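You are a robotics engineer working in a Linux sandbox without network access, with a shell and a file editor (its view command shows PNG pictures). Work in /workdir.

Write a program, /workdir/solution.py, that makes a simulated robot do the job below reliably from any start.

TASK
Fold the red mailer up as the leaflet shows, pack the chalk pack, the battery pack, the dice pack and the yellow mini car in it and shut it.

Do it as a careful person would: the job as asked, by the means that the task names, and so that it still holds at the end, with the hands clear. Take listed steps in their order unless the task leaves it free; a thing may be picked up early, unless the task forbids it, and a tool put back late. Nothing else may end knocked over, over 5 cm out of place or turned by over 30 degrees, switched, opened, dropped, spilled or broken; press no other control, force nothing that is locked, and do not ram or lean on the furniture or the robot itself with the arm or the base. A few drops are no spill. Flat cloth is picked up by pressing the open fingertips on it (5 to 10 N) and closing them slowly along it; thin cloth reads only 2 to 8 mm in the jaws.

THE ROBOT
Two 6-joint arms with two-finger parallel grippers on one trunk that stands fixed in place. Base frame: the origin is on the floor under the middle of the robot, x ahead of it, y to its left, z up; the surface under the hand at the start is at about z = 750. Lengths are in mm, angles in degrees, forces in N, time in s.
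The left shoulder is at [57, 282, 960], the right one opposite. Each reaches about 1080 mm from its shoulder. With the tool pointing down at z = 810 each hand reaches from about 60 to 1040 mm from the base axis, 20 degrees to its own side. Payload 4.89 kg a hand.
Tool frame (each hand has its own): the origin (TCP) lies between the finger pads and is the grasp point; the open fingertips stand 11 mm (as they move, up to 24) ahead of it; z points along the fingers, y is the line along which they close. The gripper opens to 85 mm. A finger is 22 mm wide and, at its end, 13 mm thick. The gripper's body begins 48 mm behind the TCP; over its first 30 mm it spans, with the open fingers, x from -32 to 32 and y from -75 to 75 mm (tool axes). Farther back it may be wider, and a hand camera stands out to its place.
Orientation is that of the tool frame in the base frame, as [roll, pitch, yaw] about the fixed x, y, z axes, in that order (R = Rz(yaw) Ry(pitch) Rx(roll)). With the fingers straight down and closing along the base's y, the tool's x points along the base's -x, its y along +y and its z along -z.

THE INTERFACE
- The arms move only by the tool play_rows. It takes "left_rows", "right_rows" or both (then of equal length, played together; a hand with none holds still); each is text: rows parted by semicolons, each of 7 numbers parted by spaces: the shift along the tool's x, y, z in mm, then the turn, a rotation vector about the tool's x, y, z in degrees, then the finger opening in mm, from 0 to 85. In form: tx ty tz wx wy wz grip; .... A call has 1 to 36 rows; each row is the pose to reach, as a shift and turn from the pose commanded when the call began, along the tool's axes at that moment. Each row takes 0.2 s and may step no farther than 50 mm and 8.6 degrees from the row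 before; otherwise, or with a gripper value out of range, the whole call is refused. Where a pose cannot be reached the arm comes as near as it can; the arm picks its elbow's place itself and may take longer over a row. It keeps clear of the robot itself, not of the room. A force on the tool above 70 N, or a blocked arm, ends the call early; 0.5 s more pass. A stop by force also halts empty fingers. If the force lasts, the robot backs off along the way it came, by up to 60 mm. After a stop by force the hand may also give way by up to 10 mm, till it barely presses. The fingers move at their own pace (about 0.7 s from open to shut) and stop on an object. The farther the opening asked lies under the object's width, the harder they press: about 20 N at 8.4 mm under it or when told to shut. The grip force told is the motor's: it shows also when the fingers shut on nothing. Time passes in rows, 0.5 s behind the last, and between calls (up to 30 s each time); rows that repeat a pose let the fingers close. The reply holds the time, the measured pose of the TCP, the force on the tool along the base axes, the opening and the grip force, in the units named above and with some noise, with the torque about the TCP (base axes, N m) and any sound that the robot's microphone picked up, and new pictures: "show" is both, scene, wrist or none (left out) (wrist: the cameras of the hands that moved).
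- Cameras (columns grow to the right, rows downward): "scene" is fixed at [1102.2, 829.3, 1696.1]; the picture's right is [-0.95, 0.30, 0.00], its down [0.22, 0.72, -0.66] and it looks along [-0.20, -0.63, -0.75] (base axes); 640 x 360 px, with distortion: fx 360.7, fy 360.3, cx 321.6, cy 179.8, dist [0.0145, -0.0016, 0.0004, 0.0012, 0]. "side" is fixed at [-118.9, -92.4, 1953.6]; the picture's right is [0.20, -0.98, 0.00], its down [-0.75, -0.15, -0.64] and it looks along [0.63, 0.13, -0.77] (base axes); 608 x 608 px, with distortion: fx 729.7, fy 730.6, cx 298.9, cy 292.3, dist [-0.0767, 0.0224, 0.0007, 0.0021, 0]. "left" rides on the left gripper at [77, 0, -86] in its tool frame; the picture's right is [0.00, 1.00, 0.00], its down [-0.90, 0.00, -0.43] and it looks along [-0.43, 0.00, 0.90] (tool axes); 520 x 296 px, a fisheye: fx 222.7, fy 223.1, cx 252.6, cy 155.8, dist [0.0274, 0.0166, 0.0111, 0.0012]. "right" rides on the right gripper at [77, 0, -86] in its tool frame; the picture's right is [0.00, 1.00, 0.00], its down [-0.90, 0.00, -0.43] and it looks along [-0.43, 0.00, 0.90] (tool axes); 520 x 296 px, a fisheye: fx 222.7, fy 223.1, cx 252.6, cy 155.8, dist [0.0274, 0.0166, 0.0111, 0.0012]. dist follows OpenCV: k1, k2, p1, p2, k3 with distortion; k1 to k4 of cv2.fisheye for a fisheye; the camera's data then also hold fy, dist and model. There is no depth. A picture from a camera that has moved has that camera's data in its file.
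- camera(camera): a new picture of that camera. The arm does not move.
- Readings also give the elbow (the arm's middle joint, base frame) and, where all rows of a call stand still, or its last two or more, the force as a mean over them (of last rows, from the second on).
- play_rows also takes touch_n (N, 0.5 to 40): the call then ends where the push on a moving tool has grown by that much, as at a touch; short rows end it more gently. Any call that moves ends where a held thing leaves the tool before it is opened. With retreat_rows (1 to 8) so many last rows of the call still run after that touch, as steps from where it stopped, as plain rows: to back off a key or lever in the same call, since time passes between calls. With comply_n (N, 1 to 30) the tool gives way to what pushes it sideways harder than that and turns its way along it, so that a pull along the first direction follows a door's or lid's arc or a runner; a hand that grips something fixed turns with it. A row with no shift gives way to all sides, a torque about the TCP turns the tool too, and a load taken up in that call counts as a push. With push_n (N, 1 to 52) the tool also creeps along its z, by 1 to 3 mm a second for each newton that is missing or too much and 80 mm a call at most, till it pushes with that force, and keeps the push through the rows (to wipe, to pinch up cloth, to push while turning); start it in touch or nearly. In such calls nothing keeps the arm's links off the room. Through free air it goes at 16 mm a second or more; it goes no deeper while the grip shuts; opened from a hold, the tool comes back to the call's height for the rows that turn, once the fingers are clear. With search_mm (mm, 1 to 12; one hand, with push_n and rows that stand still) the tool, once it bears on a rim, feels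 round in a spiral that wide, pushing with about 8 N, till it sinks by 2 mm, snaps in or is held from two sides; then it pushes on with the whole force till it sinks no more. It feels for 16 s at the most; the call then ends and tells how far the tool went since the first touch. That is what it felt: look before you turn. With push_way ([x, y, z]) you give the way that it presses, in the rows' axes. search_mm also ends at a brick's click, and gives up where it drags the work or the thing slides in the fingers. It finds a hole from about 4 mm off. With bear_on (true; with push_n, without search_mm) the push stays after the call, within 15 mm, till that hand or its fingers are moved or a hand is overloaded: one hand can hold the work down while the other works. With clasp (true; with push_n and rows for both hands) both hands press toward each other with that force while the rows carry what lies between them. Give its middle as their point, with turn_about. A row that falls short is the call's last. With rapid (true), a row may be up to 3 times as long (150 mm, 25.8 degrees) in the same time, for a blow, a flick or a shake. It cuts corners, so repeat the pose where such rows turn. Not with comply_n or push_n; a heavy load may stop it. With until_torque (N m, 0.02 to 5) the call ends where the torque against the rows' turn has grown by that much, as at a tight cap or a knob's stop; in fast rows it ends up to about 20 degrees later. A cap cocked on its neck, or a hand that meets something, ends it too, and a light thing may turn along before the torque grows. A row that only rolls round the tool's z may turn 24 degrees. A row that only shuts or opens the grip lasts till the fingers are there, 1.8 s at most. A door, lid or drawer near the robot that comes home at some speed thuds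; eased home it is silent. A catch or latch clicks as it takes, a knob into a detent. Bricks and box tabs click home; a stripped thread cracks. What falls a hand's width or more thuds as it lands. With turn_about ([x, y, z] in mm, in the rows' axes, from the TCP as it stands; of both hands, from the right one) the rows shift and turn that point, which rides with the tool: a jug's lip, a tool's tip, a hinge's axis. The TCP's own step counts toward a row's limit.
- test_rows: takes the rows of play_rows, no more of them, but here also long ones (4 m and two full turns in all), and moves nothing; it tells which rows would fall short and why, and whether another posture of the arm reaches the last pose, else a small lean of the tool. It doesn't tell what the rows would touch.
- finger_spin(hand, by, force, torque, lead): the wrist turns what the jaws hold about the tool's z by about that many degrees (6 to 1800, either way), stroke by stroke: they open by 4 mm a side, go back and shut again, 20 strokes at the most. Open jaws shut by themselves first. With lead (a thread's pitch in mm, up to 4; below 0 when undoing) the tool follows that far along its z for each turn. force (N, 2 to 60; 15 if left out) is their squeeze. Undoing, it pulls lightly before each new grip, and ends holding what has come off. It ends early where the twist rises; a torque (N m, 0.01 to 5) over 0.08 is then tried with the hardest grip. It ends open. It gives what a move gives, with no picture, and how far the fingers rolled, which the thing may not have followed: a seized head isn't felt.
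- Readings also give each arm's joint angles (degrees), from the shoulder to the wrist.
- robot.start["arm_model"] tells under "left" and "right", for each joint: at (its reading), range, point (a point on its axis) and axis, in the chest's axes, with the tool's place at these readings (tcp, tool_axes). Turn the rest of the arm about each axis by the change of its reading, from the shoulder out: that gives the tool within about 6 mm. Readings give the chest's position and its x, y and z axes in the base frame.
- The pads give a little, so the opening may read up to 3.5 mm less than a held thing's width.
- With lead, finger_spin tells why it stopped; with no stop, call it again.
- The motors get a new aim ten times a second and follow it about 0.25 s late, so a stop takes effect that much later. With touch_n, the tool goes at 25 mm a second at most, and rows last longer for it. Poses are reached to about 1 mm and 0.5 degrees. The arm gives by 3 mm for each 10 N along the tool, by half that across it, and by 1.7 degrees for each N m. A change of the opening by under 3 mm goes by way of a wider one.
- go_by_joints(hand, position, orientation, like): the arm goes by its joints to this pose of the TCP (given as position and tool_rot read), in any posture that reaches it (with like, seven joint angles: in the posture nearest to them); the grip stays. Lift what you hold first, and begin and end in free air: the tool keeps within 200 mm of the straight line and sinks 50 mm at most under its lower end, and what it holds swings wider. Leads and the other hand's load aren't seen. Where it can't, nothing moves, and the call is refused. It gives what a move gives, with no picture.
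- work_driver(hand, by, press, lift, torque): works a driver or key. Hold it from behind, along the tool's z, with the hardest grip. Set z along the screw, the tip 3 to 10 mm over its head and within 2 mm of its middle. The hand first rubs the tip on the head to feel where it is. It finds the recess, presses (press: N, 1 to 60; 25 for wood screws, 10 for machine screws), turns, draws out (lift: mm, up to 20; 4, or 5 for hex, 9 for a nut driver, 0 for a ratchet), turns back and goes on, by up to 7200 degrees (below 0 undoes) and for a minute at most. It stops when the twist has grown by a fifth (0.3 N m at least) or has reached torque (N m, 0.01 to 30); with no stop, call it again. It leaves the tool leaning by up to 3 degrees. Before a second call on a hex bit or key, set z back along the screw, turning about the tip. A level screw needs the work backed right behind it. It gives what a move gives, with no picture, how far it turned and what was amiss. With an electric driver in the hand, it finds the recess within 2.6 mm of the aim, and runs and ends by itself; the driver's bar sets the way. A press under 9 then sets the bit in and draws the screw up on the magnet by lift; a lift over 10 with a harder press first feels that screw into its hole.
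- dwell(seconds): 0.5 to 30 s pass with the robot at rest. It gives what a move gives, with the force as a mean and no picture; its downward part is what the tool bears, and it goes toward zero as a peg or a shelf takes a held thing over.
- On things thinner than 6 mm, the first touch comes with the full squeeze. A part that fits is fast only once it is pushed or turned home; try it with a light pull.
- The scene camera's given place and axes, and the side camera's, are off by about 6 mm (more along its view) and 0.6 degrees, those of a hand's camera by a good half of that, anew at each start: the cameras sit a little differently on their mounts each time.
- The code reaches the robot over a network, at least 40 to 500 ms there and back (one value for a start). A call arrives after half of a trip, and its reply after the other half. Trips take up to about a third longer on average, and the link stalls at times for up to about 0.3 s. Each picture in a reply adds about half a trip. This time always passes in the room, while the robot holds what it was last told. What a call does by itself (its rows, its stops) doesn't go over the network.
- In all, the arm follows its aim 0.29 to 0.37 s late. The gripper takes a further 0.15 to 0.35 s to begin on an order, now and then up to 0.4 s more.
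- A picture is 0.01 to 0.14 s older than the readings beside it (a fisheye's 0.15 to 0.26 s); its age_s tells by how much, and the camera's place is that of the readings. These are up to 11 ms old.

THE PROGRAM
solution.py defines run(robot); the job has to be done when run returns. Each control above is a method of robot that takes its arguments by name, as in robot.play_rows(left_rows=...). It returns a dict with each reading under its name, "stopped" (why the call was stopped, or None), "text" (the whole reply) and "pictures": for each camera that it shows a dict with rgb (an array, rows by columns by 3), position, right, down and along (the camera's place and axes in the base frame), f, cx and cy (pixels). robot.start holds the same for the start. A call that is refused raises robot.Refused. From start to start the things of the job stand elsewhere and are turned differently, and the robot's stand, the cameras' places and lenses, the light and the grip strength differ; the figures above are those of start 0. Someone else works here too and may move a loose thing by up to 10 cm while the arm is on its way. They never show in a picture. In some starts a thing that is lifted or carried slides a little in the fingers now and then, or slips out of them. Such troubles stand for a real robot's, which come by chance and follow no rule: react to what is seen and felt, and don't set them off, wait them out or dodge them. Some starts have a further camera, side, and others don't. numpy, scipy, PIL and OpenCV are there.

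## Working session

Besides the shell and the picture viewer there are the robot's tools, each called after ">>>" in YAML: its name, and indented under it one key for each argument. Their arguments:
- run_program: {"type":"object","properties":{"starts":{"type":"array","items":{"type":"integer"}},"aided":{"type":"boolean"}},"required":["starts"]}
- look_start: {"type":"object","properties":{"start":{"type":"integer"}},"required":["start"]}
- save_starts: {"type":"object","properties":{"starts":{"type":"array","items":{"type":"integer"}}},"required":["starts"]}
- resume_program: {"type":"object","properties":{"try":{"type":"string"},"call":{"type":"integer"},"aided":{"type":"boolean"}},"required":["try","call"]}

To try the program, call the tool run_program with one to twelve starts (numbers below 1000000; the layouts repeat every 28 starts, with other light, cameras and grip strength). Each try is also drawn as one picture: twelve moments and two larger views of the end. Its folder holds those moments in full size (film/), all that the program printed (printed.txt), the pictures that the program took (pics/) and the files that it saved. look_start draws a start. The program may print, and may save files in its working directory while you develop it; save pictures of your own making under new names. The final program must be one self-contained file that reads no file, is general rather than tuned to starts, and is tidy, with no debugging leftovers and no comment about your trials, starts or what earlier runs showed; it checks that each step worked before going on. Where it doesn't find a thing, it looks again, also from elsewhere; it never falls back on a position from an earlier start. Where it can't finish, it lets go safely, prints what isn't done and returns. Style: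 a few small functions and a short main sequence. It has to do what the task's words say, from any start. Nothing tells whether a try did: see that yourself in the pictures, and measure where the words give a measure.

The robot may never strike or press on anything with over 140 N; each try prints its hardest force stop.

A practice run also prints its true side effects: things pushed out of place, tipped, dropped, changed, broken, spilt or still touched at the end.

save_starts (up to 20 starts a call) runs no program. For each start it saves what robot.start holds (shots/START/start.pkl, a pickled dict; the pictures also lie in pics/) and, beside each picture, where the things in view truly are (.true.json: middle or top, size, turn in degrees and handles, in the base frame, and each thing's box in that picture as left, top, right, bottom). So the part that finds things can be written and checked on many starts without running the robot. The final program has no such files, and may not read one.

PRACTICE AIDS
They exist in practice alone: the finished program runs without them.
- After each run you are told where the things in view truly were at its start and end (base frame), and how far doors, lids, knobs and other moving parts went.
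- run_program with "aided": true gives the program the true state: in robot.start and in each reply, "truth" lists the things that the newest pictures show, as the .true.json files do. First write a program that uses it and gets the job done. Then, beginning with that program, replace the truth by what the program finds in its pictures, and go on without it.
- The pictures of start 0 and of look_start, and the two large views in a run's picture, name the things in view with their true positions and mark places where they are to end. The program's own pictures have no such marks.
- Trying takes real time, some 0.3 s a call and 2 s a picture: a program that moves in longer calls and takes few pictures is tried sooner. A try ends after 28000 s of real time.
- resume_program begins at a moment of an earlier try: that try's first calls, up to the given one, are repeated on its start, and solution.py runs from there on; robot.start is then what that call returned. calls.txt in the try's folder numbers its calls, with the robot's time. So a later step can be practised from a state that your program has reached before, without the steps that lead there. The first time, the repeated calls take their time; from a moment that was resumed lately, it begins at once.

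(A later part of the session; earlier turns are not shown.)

```bash
cd /workdir; cat src/60_plan.py src/80_job.py src/dev.py src/aid.py src/fake.py src/mk.sh src/show.sh
```

```text
# ---------------------------------------------------------------- planning

Way = namedtuple("Way", "hand work pin")
Step = namedtuple("Step", "title ways result done")
ENOUGH, PLENTY = 8.0, 40.0


def standing(rig, name):
    return posture(name, [rig.hands[name].aim]).balls


def free_gaps(rig, name, poses):
    """For each pose of a path in free air, the least gap to limits, room, table, mailer and other arm."""
    arm = posture(name, poses)
    balls = arm.balls[0]
    card = cKDTree(rig.mailer.frame.apply(rig.mailer.points())).query(balls)[0]
    gaps = np.min([rig.room.gap(balls), card, balls[..., 2] - TABLE + 10], 0) - RADII
    other = gap_between(balls[:, None], standing(rig, OTHER[name]))
    return np.min([arm.slack[0], gaps.min(-1), other - 10], 0)


def arched_path(start, goal, bulge, laps):
    """Poses from start to goal: the wrist bulges out on the way and the tool rolls by so many laps more."""
    def twist(R):
        rest = axes(R[:, 2], X).T @ R
        return atan(rest[1, 0], rest[0, 0])

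    roll = wrap(twist(goal.R) - twist(start.R)) + 360 * laps
    first, last = start.backed(WRIST_TO_TCP), goal.backed(WRIST_TO_TCP)
    knots = [(0, 0), *((t, 1) for t in np.linspace(0, 1, 6 + int(abs(roll) / 30))), (1, 0)]
    poses = []
    for t, out in knots:
        R = axes((1 - t) * start.R[:, 2] + t * goal.R[:, 2], X) @ turn(Z, twist(start.R) + t * roll)
        wrist = Pose((1 - t) * first.p + t * last.p + out * bulge, R, start.grip + t * (goal.grip - start.grip))
        poses.append(wrist.backed(-WRIST_TO_TCP))
    return poses


def clear_way(rig, name, goal):
    """The shortest of several arched paths to the goal that keeps clear of everything."""
    start = rig.hands[name].aim
    home = unit((SHOULDER[name] - (start.p + goal.p) / 2) * (1, 1, 0))
    wanted = min(25, *free_gaps(rig, name, [start]), *free_gaps(rig, name, [goal])) - 4
    bulges = [up * Z + back * home for up in (0, 50, 110, 180, 260) for back in (0, 70, 160, -90)]
    best = (-np.inf, None)
    for bulge, laps in itertools.product(sorted(bulges, key=norm), (0, 1, -1)):
        path = arched_path(start, goal, bulge, laps)
        gap = free_gaps(rig, name, between(path, 30, 20)).min()
        best = max(best, (gap, path), key=lambda pair: pair[0])
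        if gap >= wanted:
            break
    if best[0] < min(wanted, 0) - 5:
        raise Trouble(f"no clear way for the {name} hand")
    return best[1]


def viewpoint(target, bearing, tilt, distance):
    """The tool pose whose camera looks at the target from this side, tilt and distance."""
    R = leaning(heading(bearing), tilt - 10, heading(bearing))
    eye = target + distance * (heading(bearing) * sin(tilt) + Z * cos(tilt))
    return Pose(eye - R @ (77, 0, -86), R, 85)


def go_to_first(rig, name, poses, suits=lambda pose: True):
    """Take the hand to the first of the poses that suits and that it can get to."""
    for pose in poses:
        if free_gaps(rig, name, [pose])[0] > 25 and suits(pose):
            try:
                path = clear_way(rig, name, pose)
            except Trouble:
                continue
            rig.hands[name].arrive(*path, frame=WORLD)
            return True
    return False


def watch(rig, name, suits=lambda pose: True):
    """Take the hand to its own side of the mailer, with its camera on it."""
    target = rig.mailer.frame.apply(vec(0, 30, 40))
    home = SHOULDER[name] - target
    outward = -1 if name == "left" else 1
    views = itertools.product((440, 540, 660), (10, -10, 30, -30, 55, -55, 80, -80), (42, 28, 55))
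    return go_to_first(rig, name, (viewpoint(target, atan(home[1], home[0]) + outward * aside, tilt, distance)
                                   for distance, aside, tilt in views), suits)


def make_room(rig, name, path):
    """Get the other hand out of the way of this one's path, which is given in the base frame."""
    other, balls = OTHER[name], posture(name, path).balls

    def clear(pose):
        return gap_between(balls, posture(other, [pose]).balls)[0] > 35

    if not clear(rig.hands[other].aim) and not watch(rig, other, clear):
        bearings = vec(0, 30, 60, 90) * (1 if other == "left" else -1)
        parks = [Pose(SHOULDER[other] + 380 * heading(b) + 150 * Z, axes(-Z, -heading(b)), 85) for b in bearings]
        if not go_to_first(rig, other, parks, clear):
            raise Trouble(f"the {other} hand cannot make room")


def rehearse(work, mailer):
    """The poses that tell whether a piece of work fits."""
    hand = Rehearsal()
    work(hand, mailer)
    kept = hand.poses[:1]
    for pose in hand.poses:
        marks = np.array([(0, 0, -WRIST_TO_TCP), (80, 0, 0)])
        if min(norm(pose.apply(marks) - seen.apply(marks)).max() for seen in kept) > 22:
            kept.append(pose)
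    return kept


def rate_ways(room, step, mailer, places):
    """The margin that each way of doing a step leaves, by way and place."""
    paths = {id(way.work): rehearse(way.work, mailer) for way in {id(way.work): way for way in step.ways}.values()}

    def rate(some):
        arms, margins = {}, []

        def arm(name, path):
            if (name, id(path)) not in arms:
                held = posture(name, path, some)
                arms[name, id(path)] = held.balls, np.minimum(room.margin(held), PLENTY)
            return arms[name, id(path)]

        for way in step.ways:
            worker, margin = arm(way.hand, paths[id(way.work)])
            if way.pin:
                holder, holder_margin = arm(OTHER[way.hand], way.pin)
                margin = np.minimum(margin, holder_margin)
                fits = margin > 0
                margin[fits] = np.minimum(margin[fits], gap_between(worker[fits], holder[fits, -1:]) + 10)
            margins.append(margin)
        return margins

    return np.hstack([rate(places[i:i + 150]) for i in range(0, len(places), 150)])


def ways_that_fit(rig, step):
    """The ways in which a step can be done where the mailer lies, the roomiest first."""
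    margins = rate_ways(rig.room, step, rig.mailer, rig.mailer.place[None])[:, 0]
    return [step.ways[i] for i in np.argsort(-margins, kind="stable") if margins[i] > ENOUGH]


def better_places(rig, steps):
    """Places for the mailer, first those at which the most of the coming steps fit well."""
    x, y, yaw = rig.mailer.place
    grid = itertools.product(np.arange(-360, 361, 20), np.arange(-360, 361, 20), np.arange(-180, 180, 10))
    places = np.array(list(grid), float) + (x, y, yaw)
    score = -norm(places[:, :2] - (x, y)) / 100 - abs(places[:, 2] - yaw) / 30
    live = np.flatnonzero(np.max([norm(places[:, :2] - SHOULDER[name][:2]) for name in HANDS], 0) < 1050)
    fitting, mailer = live[:0], rig.mailer
    for step in steps:
        after = mailer.bent(step.result)
        live = live[np.minimum(*(rig.room.mailer_margin(shape, places[live]) for shape in (mailer, after))) > 15]
        live = np.random.default_rng(0).permutation(live)[:3000]
        if not len(live):
            break
        margins = rate_ways(rig.room, step, mailer, places[live]).max(0)
        live, margins = live[margins > 2 * ENOUGH], margins[margins > 2 * ENOUGH]
        if not len(live):
            break
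        score[live] += 20 + margins / 2
        fitting, mailer = fitting if len(fitting) else live, after
    return places[fitting[np.argsort(-score[fitting])]]


def slide_plan(rig, place, grips):
    """A hand, a grip and a row of places by which the mailer can be slid to the given one, or None."""
    start = rig.mailer.place
    t = (1 - np.cos(np.linspace(0, np.pi, int(max(norm(place[:2] - start[:2]) / 8, abs(place[2] - start[2]) / 2.5)) + 3))) / 2
    least = min(5, rig.room.mailer_margin(rig.mailer, start[None])[0] - 1)
    for power in (1, 3, 1 / 3):
        track = start + np.c_[t, t, t ** power] * (place - start)
        if rig.room.mailer_margin(rig.mailer, track).min() < least:
            continue
        options = []
        for name, (above, grip) in itertools.product(HANDS, grips):
            path = [on_table(*start) @ above, *(on_table(*at) @ grip for at in track), on_table(*place) @ above]
            options.append((rig.room.margin(posture(name, path))[0], name, path))
        margin, name, path = max(options, key=lambda option: option[0])
        if margin > ENOUGH:
            return name, path
    return None


# ---------------------------------------------------------------- the job

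def doing(work, **settings):
    return lambda hand, mailer: work(hand, mailer, **settings)


def ways(*groups):
    """Every way to combine a hand, a piece of work and a pin for the other hand out of each group."""
    return [Way(name, work, held) for works, pins in groups for work in works for held in pins for name in HANDS]


def at_least(limits):
    return lambda mailer: all(mailer.angles[name] >= limit for name, limit in limits.items())


def side_pins(s):
    bearing = 90 + 90 * s
    return [pin(-55 * s, -13, bearing, 10), pin(-55 * s, -13, bearing, 3), pin(-55 * s, -13, bearing + 40 * s, 14, -s * X)]


def wall_steps():
    front = [([doing(raise_front, x=40 * s, camera=c * X) for c in BOTH],
              [pin(-40 * s, 10, 90 + s * aside, lean) for aside, lean in ((40, 30), (90, 25), (130, 30), (60, 12))])
             for s in BOTH]
    back = [([doing(fold_back, s=s, camera=c * s * X) for c in BOTH],
             [pin(x * s, -30, -90, 42) for x in (30, -20)]) for s in BOTH]
    over = [([doing(fold_front, s=s)], [pin(-50 * s, 22, 90 + 90 * s, lean, -Y) for lean in (20, 30, 12)]) for s in BOTH]
    return [Step("raise the front wall", ways(*front), {"front wall": 50}, at_least({"front wall": 28})),
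            Step("fold the back wall", ways(*back), {"back wall": 86, "lid": -18}, at_least({"back wall": 78})),
            Step("fold the front wall", ways(*over), {"front wall": 88}, at_least({"front wall": 78}))]


def side_steps():
    ears, sides, wings = [], [], []
    for s, side in SIDE.items():
        names = [f"{side} front ear", f"{side} back ear"]
        ears.append(Step(f"fold the {side} ears", ways(([doing(fold_ears, s=s)], side_pins(s))),
                         dict.fromkeys(names, 88), at_least(dict.fromkeys(names, 70))))
        names = [f"{side} outer wall", f"{side} wall top", f"{side} inner wall"]
        sides.append(Step(f"roll the {side} side wall", ways(([doing(roll_side, s=s)], side_pins(s))),
                          dict.fromkeys(names, 90), at_least(dict.fromkeys(names, 84))))
        wings.append(Step(f"fold the {side} lid wing", ways(([doing(fold_wing, s=s)], [lid_stop(s)])),
                          {f"{side} lid wing": 93}, at_least({f"{side} lid wing": 87})))
    return ears + sides[::-1] + wings


def tuck_step():
    groups = [([doing(fold_tuck, x=35 * s, camera=s * X)], [pin(-50 * s, -15, 90 + 90 * s, lean, -Y) for lean in (10, 20)])
              for s in BOTH]
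    return Step("crease the tuck flap", ways(*groups), {"tuck flap": 58, "lid": -28}, at_least({"tuck flap": 45}))


def shut_step():
    groups = [([doing(shut_lid, x=x * s, camera=-s * X) for x in (40, 0)], [wall_pin(s)]) for s in BOTH]
    return Step("shut the lid", ways(*groups), {}, at_least({"lid": 85}))


def front_wall_grips(mailer):
    along = -Y * cos(mailer.angles["front wall"]) + Z * sin(mailer.angles["front wall"])
    grips = [tips(vec(x, -HALF_DEPTH, CARD / 2) + along * 30, axes(-along, c * X)) for x in (-35, 35) for c in BOTH]
    return [(grip.backed(85).opened(30), grip) for grip in grips]


def slide_mailer(rig, steps):
    """Take the mailer by its front wall to where the coming steps fit."""
    grips = front_wall_grips(rig.mailer)
    for place in better_places(rig, steps)[:300]:
        plan = slide_plan(rig, place, grips)
        if plan:
            break
    else:
        raise Trouble("there is no room for it")
    name, (above, *track, away) = plan
    hand = rig.hands[name]
    make_room(rig, name, [above, *track[::4], away])
    hand.travel(above, WORLD)
    hand.move(track[0].opened(30), frame=WORLD)
    hand.grip(0, hold=3)
    hand.move(*(pose.shifted(Z * 1.5) for pose in track), track[-1], frame=WORLD)
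    rig.mailer.place = place
    hand.grip(30)
    hand.arrive(away, frame=WORLD)


def survey(rig):
    for name in HANDS:
        watch(rig, name)
    find_mailer(rig)


def perform(rig, way):
    """Pin the mailer down with one hand and do the work with the other."""
    worker, holder = rig.hands[way.hand], rig.hands[OTHER[way.hand]]
    make_room(rig, holder.name, [rig.mailer.frame @ pose for pose in way.pin])
    holder.travel(way.pin[0])
    holder.look()
    holder.arrive(*way.pin[1:])
    holder.press(40, rows=8, keep=True)
    way.work(worker, rig.mailer)
    holder.ease_off()
    holder.arrive(*way.pin[-2::-1])


# ================================================================ development overlay
import builtins, pickle, traceback
np.set_printoptions(precision=1, suppress=True, linewidth=200)
LOG, TR = open('log.txt', 'w'), open('trace.txt', 'w')
def log(*a, **k): builtins.print(*a, **k, file=LOG, flush=True)
TRUTH = {}
_call = Rig.call
NCALL = [0]
def _traced(self, control, **a):
    r = _call(self, control, **a); NCALL[0] += 1
    for t in r.get('truth') or []: TRUTH[t['name']] = t
    if 'left_wrist_force' in r:
        import sys
        f = sys._getframe(1); names = []
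        while f:
            if f.f_code.co_name not in ('play', 'move', 'arrive', 'travel', 'grip', 'press', 'wait', 'ease_off'): names.append('%s:%d' % (f.f_code.co_name, f.f_lineno)); break
            f = f.f_back
        F = self.mailer.frame; s = '%d %.0f %s' % (NCALL[0], r['time_s'], names[0])
        for h in self.hands.values():
            m = F.inverse() @ h.measured(); tip = m.p + m.R[:, 2] * finger_length(min(85, h.opening))
            s += ' %s%s %s F%s g%.1f' % ('*' if h.name + '_rows' in a else '', h.name[0].upper(), tip, F.R.T @ h.reading('wrist_force'), h.opening)
        notes = [l[:160] for l in r['text'].split('\n') if not l.startswith(('time_s', 'left_', 'right_', 'chest', 'stops so', 'hardest')) and 'joints allow' not in l and 'changed by as much' not in l and l.strip()]
        TR.write(re.sub(r' +', ' ', s) + ' ' + ' | '.join(notes) + '\n'); TR.flush()
    return r
Rig.call = _traced
def short(angles): return ' '.join('%s=%.0f' % (''.join(w[0] for w in k.split()), v) for k, v in angles.items() if abs(v) > 1.5)
def true_mailer():
    t = TRUTH['red mailer']
    return Mailer([*t['centre'][:2], t['yaw']], {n: TRUTH['red mailer ' + n]['now'] for n in list(PANELS)[1:] if 'red mailer ' + n in TRUTH})

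REC = []
def find_mailer(rig):
    import sys
    shots = {}
    for c in ('scene', 'side') + HANDS: rig.call('camera', camera=c); shots[c] = NCALL[0]
    REC.append(dict(shots=shots, by=sys._getframe(1).f_code.co_name + '/' + sys._getframe(2).f_code.co_name, aims={n: (h.measured().p, h.measured().R, h.opening) for n, h in rig.hands.items()}, truth=dict(TRUTH)))
    pickle.dump(REC, open('looks.pkl', 'wb'))
    m = true_mailer(); rig.mailer.place = m.place; rig.mailer.angles.update(m.angles)
    log('  look', NCALL[0], m.place, 'tilt', TRUTH['red mailer']['tilt'], short(m.angles))
def crude_room(rig):
    n = unit(vec(1, -1, 0)); b = TRUTH['goods board']; e = heading(-149.); m = np.cross(Z, e); c = vec(927, 179, 750)
    leaflet = Solid((c, e), (c - 420 * e, -e), (c, -m * cos(30) + Z * sin(30)), (c + 230 * m, m), (c + 262 * Z, Z))
    return Room(Solid((n * 184, -n)), Solid((n * 780, -n)), leaflet, (*b['centre'][:2], b['yaw']))
def pack(rig):
    hand = rig.hands['right']
    for good in GOODS:
        find_mailer(rig); t = TRUTH[good.name]
        g = max(grasps(good, (*t['centre'][:2], float(t['yaw']))), key=lambda g: posture('right', [g]).slack.min())
        make_room(rig, 'right', [g, rig.mailer.frame @ tips(vec(0, 0, 100), axes(-Z, -Y))])
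        hand.travel(g.shifted(Z * 90), WORLD); find_mailer(rig); hand.move(g, frame=WORLD); hand.move(tips(g.backed(-finger_length(g.grip)).p, g.R, good.size[1]).opened(0), hold=4, frame=WORLD)
        hand.arrive(g.shifted(Z * 120).opened(0), frame=WORLD); put_in(hand, rig.mailer, good)
    survey(rig)
    for good in GOODS: t = TRUTH[good.name]; log(good.name, rig.mailer.frame.inverse().apply(vec(*t['centre'])), wrap(t['yaw'] - rig.mailer.place[2]))
def run(robot):
    rig = Rig(robot)
    for t in robot.start.get('truth') or []: TRUTH[t['name']] = t
    for c in HANDS + ('scene', 'side') if robot.start['time_s'] > 1 else (): rig.call('camera', camera=c)
    TRUTH.setdefault('goods board', dict(centre=[485, -222], yaw=55.))
    rig.room = crude_room(rig); find_mailer(rig)
    steps = wall_steps() + side_steps() + [tuck_step(), shut_step()]
    try:
        survey(rig)
        for name in HANDS:
            target = rig.mailer.frame.apply(vec(0, 60, 0)); home = SHOULDER[name] - target
            for aside in (-80, 80):
                log(go_to_first(rig, name, [viewpoint(target, atan(home[1], home[0]) + aside * k, tilt, d) for k in (1, .7) for tilt in (15, 25) for d in (330, 280)])); find_mailer(rig)
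            watch(rig, name)
        for i, step in enumerate(steps):
            if step.title == 'shut the lid': pack(rig)
            for attempt in range(2):
                fit = ways_that_fit(rig, step)
                if not fit: slide_mailer(rig, steps[i:]); log('slid to', rig.mailer.place); survey(rig); fit = ways_that_fit(rig, step)
                log(step.title, 'way', step.ways.index(fit[0]), fit[0].hand, 'call', NCALL[0], 't', rig.readings['time_s']); rig.heard = ''
                perform(rig, fit[0]); survey(rig); log('  done' if step.done(rig.mailer) else '  NOT DONE', rig.heard)
                if step.done(rig.mailer): break
    except Exception: log(traceback.format_exc())
# kinematic stand-in for the robot: checks the program's logic offline
import pickle,json,glob,numpy as np
from scipy.spatial.transform import Rotation as Rot
def truth(s):
    T={}
    for f in glob.glob(f'/workdir/shots/{s}/pics/*true.json'):
        for t in json.load(open(f))['things']: T[t['name']]=t
    return T
class Fake:
    class Refused(Exception): pass
    def __init__(s,n):
        s.start=pickle.load(open(f'/workdir/shots/{n}/start.pkl','rb')); s.start['truth']=list(truth(n).values()); s.s={k:v for k,v in s.start.items() if k not in('truth',)}; s.s['text']=''; s.s['stopped']=None
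    def play_rows(s,**a):
        for h in('left','right'):
            if h+'_rows' in a:
                rows=np.array([[float(v) for v in r.split()] for r in a[h+'_rows'].split(';')]); assert len(rows)<=36
                Rs=Rot.from_rotvec(np.vstack([[0,0,0],rows[:,3:6]]),degrees=True); assert np.degrees((Rs[:-1].inv()*Rs[1:]).magnitude()).max()<8.6
                assert np.linalg.norm(np.diff(np.vstack([[0,0,0],rows[:,:3]]),axis=0),axis=1).max()<50
                R=Rot.from_euler('xyz',s.s[h+'_tool_rot'],True); r=rows[3 if 'touch_n' in a and len(rows)>3 else -1]
                s.s[h+'_position']=np.array(s.s[h+'_position'])+R.apply(r[:3]); s.s[h+'_tool_rot']=(R*Rot.from_rotvec(r[3:6],degrees=True)).as_euler('xyz',True); s.s[h+'_opening']=r[6]
                s.s['time_s']+=.2*len(rows)+.8
        return dict(s.s,stopped='touch' if 'touch_n' in a else None)
    def dwell(s,seconds): s.s['time_s']+=seconds; return dict(s.s)
    def camera(s,camera): return dict(s.s)
#!/bin/bash
cd /workdir/src; cat [1-9]*.py "$@" > ../solution.py; python3 -m py_compile ../solution.py && echo ok $(wc -l < ../solution.py)
#!/bin/bash
# show.sh run_dir from_pattern
sed -n "/$2/,\$p" /workdir/runs/$1/log.txt | grep -v "^    \|File" | sed -E 's/ [lr](fe|be)=(8[6-9]|9[01])//g; s/ [lr]ow=(89|90) [lr]wt=9[0-4] [lr]iw=(8[5-9]|9[0-2])/ ok/g; s/ tilt 0//' | cut -c1-200 | awk '{k=$0; sub(/^  look [0-9]+/,"",k); if(k!=p)print; p=k}'
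```

```bash
cd /workdir; cat src/70_steps.py
```

```text
# ---------------------------------------------------------------- folding
# A crease springs back by a good third, so each is bent well past square and held there for a while.

def pin(x, y, bearing, lean, camera=None):
    """The poses over and on a spot of the base where the shut fingers hold it down."""
    toward = heading(bearing)
    spot = tips(vec(x, y, CARD + 5 + 7 * sin(lean)), leaning(toward, lean, toward if camera is None else camera))
    return [spot.shifted(Z * 130), spot]


def nip(hand, edge, out, radius, camera):
    """Raise a flat edge a little: press a finger pad against it and lift by friction."""
    def beside(gap, height):
        return outer_tip(edge + gap * out + height * Z, out, 2.5, camera)

    def lifted(angle, squeeze):
        return touch.shifted(Z * (2 + radius * sin(angle)) - out * (squeeze + radius * (1 - cos(angle))))

    hand.travel(beside(8, 75))
    for _ in range(4):
        hand.look()
        hand.arrive(beside(8, 14))
        hand.move(beside(7, 4.5))
        hand.press(4)
        hand.move(*(hand.here.shifted(-out * gone) for gone in range(2, 24, 2)), touch_n=7)
        touch, squeeze = hand.here, 6.0
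        for _ in range(3):
            hand.move(touch.shifted(-out * squeeze), hold=1)
            if hand.felt(out) > 13:
                break
            squeeze += np.clip((15.5 - hand.felt(out)) / 2.2, 1, 4)
        hand.move(*(lifted(angle, squeeze) for angle in np.linspace(200 / radius, 36, 7)))
        caught = hand.felt(out) > 2
        hand.move(lifted(28, .8 * squeeze), lifted(20, .5 * squeeze), lifted(14, -15), lifted(14, -25), beside(15, 55))
        if caught:
            return
    raise Trouble("the edge slips off the finger")


def scoop(hand, edge, out, radius, camera, top):
    """Get a finger under a raised edge and swing it up."""
    def at(angle, clear=0):
        height = radius * np.radians(angle)
        under = np.interp(height, (0, 5, 15, 30, 50), (3, 5, 8, 11, 13)) - clear
        point = edge - out * radius + Z * 3 + (out * cos(angle) + Z * sin(angle)) * (radius - under)
        return outer_tip(point, out, np.interp(height, (0, 15), (15, 30)), camera)

    hand.look()
    hand.arrive(at(0, 12).shifted(Z * 45), at(0, 12).shifted(Z * 8))
    hand.move(at(0, 10), at(0), *(at(angle) for angle in np.linspace(250 / radius, top, 2 + top // 7)), hold=5)
    hand.move(*(at(angle) for angle in np.arange(top, .3 * top, -8)), at(.3 * top, 25), at(.3 * top, 35))
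    hand.arrive(at(0, 25).shifted(Z * (radius * sin(top / 2) + 25)))


def sweeper(x, out, camera):
    """Poses of the shut fingers behind the front or back wall, by angle and distance from its crease."""
    def at(angle, radius=46, lean=None, aside=0):
        lean = np.clip(42 - .6 * (angle - 80), 0, 42) if lean is None else lean
        point = (x + aside) * X + out * (HALF_DEPTH + radius * cos(angle)) + Z * radius * sin(angle)
        return tips(point + 11 * (out * cos(lean) - Z * sin(lean)), leaning(out, lean, camera))
    return at


def raise_front(hand, mailer, x, camera):
    edge = vec(x, -HALF_DEPTH - WALL, 0)
    if mailer.angles["front wall"] < 9:
        nip(hand, edge, -Y, WALL, camera)
    else:
        hand.travel(outer_tip(edge - 12 * Y + 75 * Z, -Y, 15, camera))
    scoop(hand, edge, -Y, WALL, camera, 95)


def fold_back(hand, mailer, s, camera):
    """Lift the lid by a wing, go under it and sweep the back wall over."""
    at, wing = sweeper(67 * s, Y, camera), 50 * s
    if mailer.angles["back wall"] < 12:
        nip(hand, vec(117 * s, 211, 0), Y, 97, camera)
        scoop(hand, vec(117 * s, 212.5, 0), Y, 156, camera, 60)
        hand.look()
        hand.require(mailer.angles["back wall"] > 8, "the lid is still flat")
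    hand.travel(at(25, 205, 15, wing))
    hand.arrive(at(8, 185, 15, wing))
    under_wing = ((8, 150, 15), (20, 143, 25), (35, 138, 30), (50, 136, 35), (65, 134, 40), (80, 132, 42))
    hand.move(*(at(*spot, wing) for spot in under_wing), at(82, 120, 42), at(85, 80, 42), at(88, 48, 38), step=20)
    hand.move(*(at(angle) for angle in (*range(100, 160, 10), 158, 164, 170)))
    hand.wait(15)
    hand.move(*(at(angle) for angle in range(160, 70, -10)), at(72), at(65, 100, 45), at(50, 150, 30))


def fold_front(hand, mailer, s):
    at = sweeper(45 * s, -Y, s * X)
    hand.travel(at(40, 130))
    hand.look()
    hand.arrive(at(26, 90))
    hand.move(at(22, 50), *(at(angle) for angle in (*range(40, 164, 12), 164)))
    hand.wait(10)
    hand.move(*(at(angle) for angle in (145, 135, 120, 105, 90, 72)), at(60, 115))


def fold_ears(hand, mailer, s):
    """Sweep the two ears of one side in with the shut fingers."""
    R = turn(X, 10) @ leaning(s * X, 40, -Y)
    for end, name in ((-1, "front"), (1, "back")):
        def spot(x, y, z):
            return tips(vec(s * x, end * y, z), R)

        def at(angle):
            return spot(100 + 34 * cos(angle) + 13 * sin(angle), HALF_DEPTH - 34 * sin(angle) + 13 * cos(angle), 15)

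        if mailer.angles[f"{SIDE[s]} {name} ear"] > 70:
            continue
        hand.travel(spot(175, 112, 75))
        hand.look()
        hand.arrive(spot(150, 112, 35))
        hand.move(spot(137, 108, 15), spot(137, 75, 15), *(at(angle) for angle in range(45, 151, 15)), step=25)
        hand.wait(5)
        hand.move(*(at(angle) for angle in range(135, 59, -15)), spot(165, 25, 50), spot(180, 25, 90))


def roll_side(hand, mailer, s):
    """Stand the outer wall up, roll the inner wall over the ears and press its tabs home."""
    def at(x, z, lean=0, grip=0):
        return tips(vec(s * x, 0, z), leaning(s * X, lean, -Y), grip)

    def under_strip(angle, radius, lean):
        return at(116 + radius * cos(angle), radius * sin(angle) - 10, lean, 35)

    outer = f"{SIDE[s]} outer wall"
    if mailer.angles[outer] < 32:
        nip(hand, 225.5 * s * X, s * X, 57, -Y)
        scoop(hand, 225.5 * s * X, s * X, 122, -Y, 108)
        hand.look()
        hand.require(mailer.angles[outer] > 32, "the side strip is still flat")
    if mailer.angles[outer] < 80:
        angle = np.clip(mailer.angles[outer], 42, 60) - 10
        hand.travel(under_strip(angle + 5, 150, 20))
        hand.look()
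        hand.move(under_strip(angle, 125, 28), under_strip(angle + 8, 108, 34), at(165, 75, 40, 35), at(125, 80, 45, 35), step=20)
        hand.move(at(100, 68, 42, 35), at(92, 55, 38, 35), at(90, 40, 20, 35), at(88, 22, 5, 36), at(88, 6, 0, 36), step=8)
    else:
        hand.travel(at(88, 130, 0, 36))
        hand.look()
        hand.move(at(88, 6, 0, 36), step=12)
    hand.move(*(at(105.5 - grip / 2, 6 + .15 * (36 - grip), 0, grip) for grip in range(33, 8, -3)), at(100, 10), hold=6)
    hand.move(at(100, 8, 0, 22), hold=3)
    hand.arrive(at(100, 78, 0, 22))
    hand.grip(0, hold=3)
    hand.move(at(99, 66))
    hand.press(25, rows=9)
    hand.ease_off()
    hand.arrive(at(115, 115))


LID_STOP = 24.0


def lid_stop(s):
    """The poses of a hand that holds the base down while the lid lies against its body."""
    spot = tips(vec(-18 * s, -14, CARD + 8), leaning(Y, LID_STOP, -Y))
    ahead = tips(vec(-18 * s, -25, 130), leaning(Y, 0, -Y))
    return [ahead, tips(vec(-18 * s, -25, 40), leaning(Y, 10, -Y)), spot]


def fold_wing(hand, mailer, s):
    """Push a wing round from behind, then squeeze it against the lid."""
    hinge, up, inside = mailer.lid_axes(LID_STOP + 1.5)
    R = axes(-s * X * sin(44) - up * cos(44), s * X)

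    def at(out, ahead, grip=38, height=55):
        return tips(hinge + s * X * (WING_ROOT + out) + inside * (ahead - grip / 2) + up * height, R, grip)

    hand.travel(at(95, -25, height=80))
    hand.look()
    hand.arrive(at(60, -28))
    hand.move(at(34, -26), at(34, -12), at(35, 0), at(33, 12), at(25, 24), at(13, 28), at(0, 28), at(-27, 28), step=8)
    hand.move(at(-27, 11, 13), hold=4)
    hand.wait(8)
    hand.move(at(-27, 28), at(40, 28), step=8)
    hand.arrive(at(85, 28, height=85))


def fold_tuck(hand, mailer, x, camera):
    """Pinch the tuck flap and crease it, though not so far that it loses the spring that keeps the lid shut."""
    def at(angle, lean, distance=20, grip=0):
        hinge, up, inside = mailer.lid_axes(lean)
        along = up * cos(angle) + inside * sin(angle)
        return tips(hinge + up * LID + along * distance + x * X, axes(-along, camera), grip)

    hand.travel(at(mailer.angles["tuck flap"], mailer.lid_lean, 85, 40))
    hand.look()
    angle, lean = mailer.angles["tuck flap"], mailer.lid_lean
    hand.arrive(at(angle, lean, 66, 40))
    hand.move(at(angle, lean, 20, 40))
    hand.grip(0, hold=3)
    hand.move(*(at(angle + (110 - angle) * t, lean + (45 - lean) * min(1, 1.5 * t)) for t in np.linspace(0, 1, 16)))
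    hand.wait(1)
    hand.move(*(at(110 - 45 * t, 45 - 12 * t) for t in np.linspace(0, 1, 8)))
    hand.grip(30, hold=3)
    hand.arrive(at(65, 33, 95, 30))


# ---------------------------------------------------------------- packing and shutting

Good = namedtuple("Good", "name size set_down shove_to")
GOODS = (Good("chalk pack", (74, 33, 17), -30, -61), Good("battery pack", (54, 31, 17), 0, -28),
         Good("dice pack", (68, 20, 19), 20, -2), Good("yellow mini car", (68, 29, 21), 40, None))
BITE = 5.0


def grasps(good, place):
    """The two grasps across a good that lies on the board."""
    x, y, yaw = place
    return [tips(vec(x, y, TABLE + BOARD[2] + BITE), axes(-Z, s * heading(yaw)), good.size[1] + 20) for s in BOTH]


def put_in(hand, mailer, good):
    """Set a good down in the mailer, then shove it to the left to make room for the next."""
    width = good.size[1]

    def at(x, height, grip=0, span=width):
        return tips(vec(x, 3, CARD + BITE + height), axes(-Z, -Y), span).opened(grip)

    hand.travel(at(good.set_down, 100))
    hand.arrive(at(good.set_down, 70))
    hand.move(at(good.set_down, 30), at(good.set_down, 1), step=15)
    hand.grip(width + 5, hold=3)
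    hand.move(at(good.set_down, 32, width + 5), step=10)
    if good.shove_to is not None:
        start, end = good.set_down + width / 2 + 20, good.shove_to + width / 2 + 13
        hand.grip(0, hold=3)
        hand.move(at(start, 32, span=0), at(start, 0, span=0), at(end, 0, span=0), at(end + 6, 0, span=0), step=8)
    hand.arrive(hand.here.shifted(Z * 110))


def wall_pin(s):
    """The poses of a hand that holds the mailer down by the top of a side wall, clear of the lid."""
    R, across = leaning(s * X, 48, -Y), s * X * cos(48) - Z * sin(48)
    return [tips(vec(s * x, -5, z) + across * 18, R, 36) for x, z in ((125, 130), (100.5, 85), (100.5, 65))]


def shut_lid(hand, mailer, x, camera):
    """Straddle lid and tuck flap: one fingertip brings the lid down, the other steers the flap behind the wall."""
    span, reach = 46.0, 36.0

    def at(gape, back, lean=0, grip=85):
        hinge, up, inside = mailer.bent({"back wall": 91}).lid_axes(gape - 90)
        across = -Y * cos(lean) - Z * sin(lean)
        corner = hinge + up * (LID + CARD / 2) + x * X - inside * CARD / 2
        point = corner - up * back
        point = point + across * min(0, (corner - point) @ across)
        return tips(point + across * grip / 2, leaning(-Y, lean, camera), grip)

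    def steering(gape, tuck):
        back = np.sqrt(span ** 2 - (reach * sin(tuck)) ** 2) - reach * cos(tuck)
        return at(gape, back, atan(reach * sin(tuck), back + reach * cos(tuck)) - gape, span), back

    gape = 90 + mailer.lid_lean
    if gape > 55:
        hand.travel(at(gape + 10, 10).shifted(Z * 70))
        hand.look()
        gape = 90 + mailer.lid_lean
        hand.arrive(at(gape + 10, 10))
        hand.move(*(at(g, np.interp(g, (35, 90), (16, 10))) for g in np.linspace(gape, 35, 16)))
        hand.move(*(at(35, 16, grip=grip) for grip in np.linspace(85, span, 11)[1:]), hold=2)
    else:
        hand.travel(at(35, 16, grip=span).shifted(Z * 70))
        hand.look()
        hand.move(at(35, 16, grip=span), step=6)
    hand.look()
    hand.move(*(steering(35, tuck)[0] for tuck in range(62, 115, 4)))
    hand.look()
    hand.move(*(steering(g, 114)[0] for g in range(33, 24, -2)), steering(23, 112)[0], steering(22, 108)[0])
    hand.look()
    back = steering(22, 108)[1]
    hand.move(*(at(21, back, lean, span + 24 - lean) for lean in (20, 16, 12, 8, 4, 0)))
    hand.look()
    hand.move(*(at(g, back, grip=70) for g in range(18, -1, -3)))
    hand.press(10)
    hand.look()
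    hand.wait(10)
    hand.move(hand.here.shifted(Z * 15), step=3)
    hand.arrive(hand.here.shifted(Z * 90))
```

```bash
cd /workdir; cat dev/load.py dev/rec.py dev/t_room.py dev/t_good.py dev/sheet.py; ls dev runs | head -120
```

```text
import glob,sys,pickle,json,time
sys.path.insert(0,'/workdir/src')
exec(''.join(open(f).read() for f in sorted(glob.glob('/workdir/src/[1-9]*.py'))))
from fake import Fake,truth
np.set_printoptions(precision=1, suppress=True, linewidth=200)
def sheet(T,C,f='/workdir/pics/s.png'):
    h=max(t.shape[0] for t in T); w=max(t.shape[1] for t in T)
    T=[np.pad(t,((0,h-t.shape[0]),(0,w-t.shape[1]),(0,0))) for t in T]
    while len(T)%C: T.append(T[0]*0)
    cv2.imwrite(f,np.vstack([np.hstack(T[i:i+C]) for i in range(0,len(T),C)])[...,::-1])
def img(v): return np.ascontiguousarray(np.clip(255*(v.rgb*.55)**.8,0,255).astype(np.uint8))
def dots(im,uv,c,k=1):
    for u,w in np.reshape(uv,(-1,2)):
        if abs(u)<1e4 and abs(w)<1e4: cv2.circle(im,(int(round((u+.5)*k*8-4)),int(round((w+.5)*k*8-4))),6,c,-1,cv2.LINE_AA,3)
from load import *
import os
class Rec:
    def __init__(s,run):
        s.dir=f'/workdir/runs/{run}'; s.looks=pickle.load(open(s.dir+'/looks.pkl','rb')); s.start=int(run.split('start')[1])
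        s.files={c:sorted(glob.glob(f'{s.dir}/pics/*_{c}.png'),key=lambda f:int(os.path.basename(f).split('_')[0]))[1:] for c in CAMERAS}
        View.sights.clear(); s.rig=Rig(Fake(s.start if os.path.exists(f'/workdir/shots/{s.start}') else s.start%28))
    def pic(s,i,c):
        f=s.files[c][i]; p=json.load(open(f[:-4]+'.json')); p['rgb']=cv2.imread(f)[...,::-1]; p['model']=p.get('model','radial'); return p
    def views(s,i,cams=CAMERAS):
        for n,(p,R,g) in s.looks[i]['aims'].items(): s.rig.readings.update({n+'_position':p,n+'_tool_rot':Rotation.from_matrix(R).as_euler('xyz',True),n+'_opening':g})
        return [View(s.rig,c,s.pic(i,c)) for c in cams]
    def true(s,i):
        T=s.looks[i]['truth']; t=T['red mailer']
        return Mailer([*t['centre'][:2],t['yaw']],{n:T['red mailer '+n]['now'] for n in CREASES if 'red mailer '+n in T})
def overlay(v,m,k=1.4,reach=4):
    im=img(v); im[v.card==0]=im[v.card==0]*.6+np.array([0,0,90]); im=cv2.resize(im,None,fx=k,fy=k,interpolation=cv2.INTER_CUBIC)
    F=faces_toward(v,m); 
    for n in PANELS: dots(im,v.project(F[n].apply(RIMS[n][0][::2])),(255,255,255),k)
    p,_,e,_,_=outline_errors(v,m,reach); dots(im,v.project(p[abs(e)<1.5]),(0,255,0),k); dots(im,v.project(p[abs(e)>=1.5]),(255,255,0),k); return im
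def short(angles): return ' '.join('%s=%.0f' % (''.join(w[0] for w in k.split()), v) for k, v in angles.items() if abs(v) > 1.5)
def calibrated(run):
    r=Rec(run); rig=r.rig; rig.room,rig.mailer=find_room(r.views(0,['scene'])[0]); m=rig.mailer; flat=dict.fromkeys(CREASES,.01)
    V=r.views(1)+[r.views(i,['left'])[0] for i in (2,3)]+[r.views(i,['right'])[0] for i in (4,5)]
    m.place=best_place(overlap(V[1:],m),m.place,(60,60,8),(10,10,4))[0]
    fit_outline(V,m,flat,rig.mounts,(14,10,8,5,3,3)); print(m.place.round(2).tolist(),[round(float(np.median(abs(outline_errors(v,m,3)[2]))),2) for v in V],agreement(V,m))
    rig.room,_=find_room(r.views(0,['scene'])[0]); return r
from load import *
T=[];R={}
S=[int(a) for a in sys.argv[1:]] or sorted(int(p.split('/')[-1]) for p in glob.glob('../shots/*'))
for s in S:
    View.sights.clear(); f=Fake(s); rig=Rig(f); t0=time.time(); v=View(rig,'scene',f.start['pictures']['scene']); t=truth(s)
    try: room,m=find_room(v)
    except Trouble as e: print(s,e); continue
    tm=t['red mailer']; tb=t['goods board']; R[s]=(room.table,room.leaflet,room.board)
    n=heading(room.table[2]+90)[:2]
    print(s,'%.1fs'%(time.time()-t0),'blank err',m.place[:2]-tm['centre'][:2],'%.1f'%wrap(m.place[2]-tm['yaw']),'table %.0f %.1f'%(n@room.table[:2],room.table[2]),'leaf',room.leaflet.round(),'board err',room.board[:2]-tb['centre'][:2],'%.1f'%(wrap(2*(room.board[2]-tb['yaw']))/2))
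pickle.dump(R,open('rooms.pkl','wb'))
from rec import *
for run in sys.argv[1:]:
  r=calibrated(run); print(r.rig.room.table,r.rig.room.leaflet,r.rig.room.board)
  for i in [i for i,l in enumerate(r.looks) if 'pack' in l['by']]:
    for v in r.views(i):
        s=''
        for g in GOODS:
            p=spot_good(v,r.rig.room,g); t=r.looks[i]['truth'][g.name]
            s+=' | '+('-'.ljust(22) if p is None else ('%.0f %.0f y%.0f w%.0f d%.0f'%(*(p.middle[:2]-t['centre'][:2]),wrap(2*(p.yaw-t['yaw']))/2,p.width-g.size[1],norm(v.pose.p-p.middle)/10)).ljust(22))
        print(i,v.camera[0],s)
import sys,glob,json,os,numpy as np,cv2
from vis import project
# sheet.py run x y z halfwidth_mm out files...
run=sys.argv[1]; P=np.array([float(v) for v in sys.argv[2].split(',')]); W=float(sys.argv[3]); S=int(os.environ.get('S',380)); C=int(os.environ.get('C',4))
ims=[]
for pat in sys.argv[4:]:
    for f in sorted(glob.glob(f'/workdir/runs/{run}/pics/{pat}*.png')):
        im=cv2.imread(f); jf=f[:-4]+'.json'
        c=json.load(open(jf)); 
        if 'f' not in c: c['f']=c['fx']
        c.setdefault('model','pinhole')
        if 'left' in f[-12:] or 'right' in f[-12:]: t=cv2.resize(im,(S,int(S*im.shape[0]/im.shape[1]))); t=np.pad(t,((0,S-t.shape[0]),(0,0),(0,0)))
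        else:
            u=project(c,P); r=W*c['f']/np.linalg.norm(P-np.array(c['position'])); k=S/(2*r)
            t=cv2.warpAffine(im,np.array([[k,0,S/2-k*u[0]],[0,k,S/2-k*u[1]]]),(S,S),flags=cv2.INTER_CUBIC)
        t=np.clip(255*(t/255.)**.7,0,255).astype(np.uint8)
        cv2.putText(t,os.path.basename(f)[:-4],(4,16),0,.5,(0,255,255),1); ims.append(t)
while len(ims)%C: ims.append(ims[0]*0)
cv2.imwrite('/workdir/pics/s.png',np.vstack([np.hstack(ims[i:i+C]) for i in range(0,len(ims),C)]))
dev:
e1.py
e10.py
e11.py
e12.py
e13.py
e14.py
e15.py
e16.py
e17.py
e18.py
e19.py
e2.py
e3.py
e4.py
e5.py
e6.py
e7.py
e8.py
e9.py
kin.py
lib.py
load.py
maps.py
mk.sh
outl.npy
rec.py
room0.py
s6.py
sheet.py
show.sh
st1.py
t_cal.py
t_dis.py
t_good.py
t_out.py
t_ov.py
t_room.py
t_trk.py
trk.pkl
vis.py

runs:
003_start1
004_start1
005_start17
006_start17
007_start17
008_start17
009_start17
010_start1
011_start19
012_start19
013_start19
014_start19
015_start19
016_start19
017_start19
018_start19
019_start19
020_start19
021_start19
022_start19
023_start19
024_start1
024_start19
024_start2
024_start7
025_start19
026_start19
027_start19
028_start19
029_start1
029_start19
030_start19
031_start19
032_start19
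033_start19
033_start47
034_start47
035_start19
035_start47
036_start19
036_start47
037_start19
037_start75
038_start19
038_start47
039_start19
039_start47
040_start19
040_start47
041_start19
041_start47
042_start47
043_start19
043_start75
044_start19
044_start47
```

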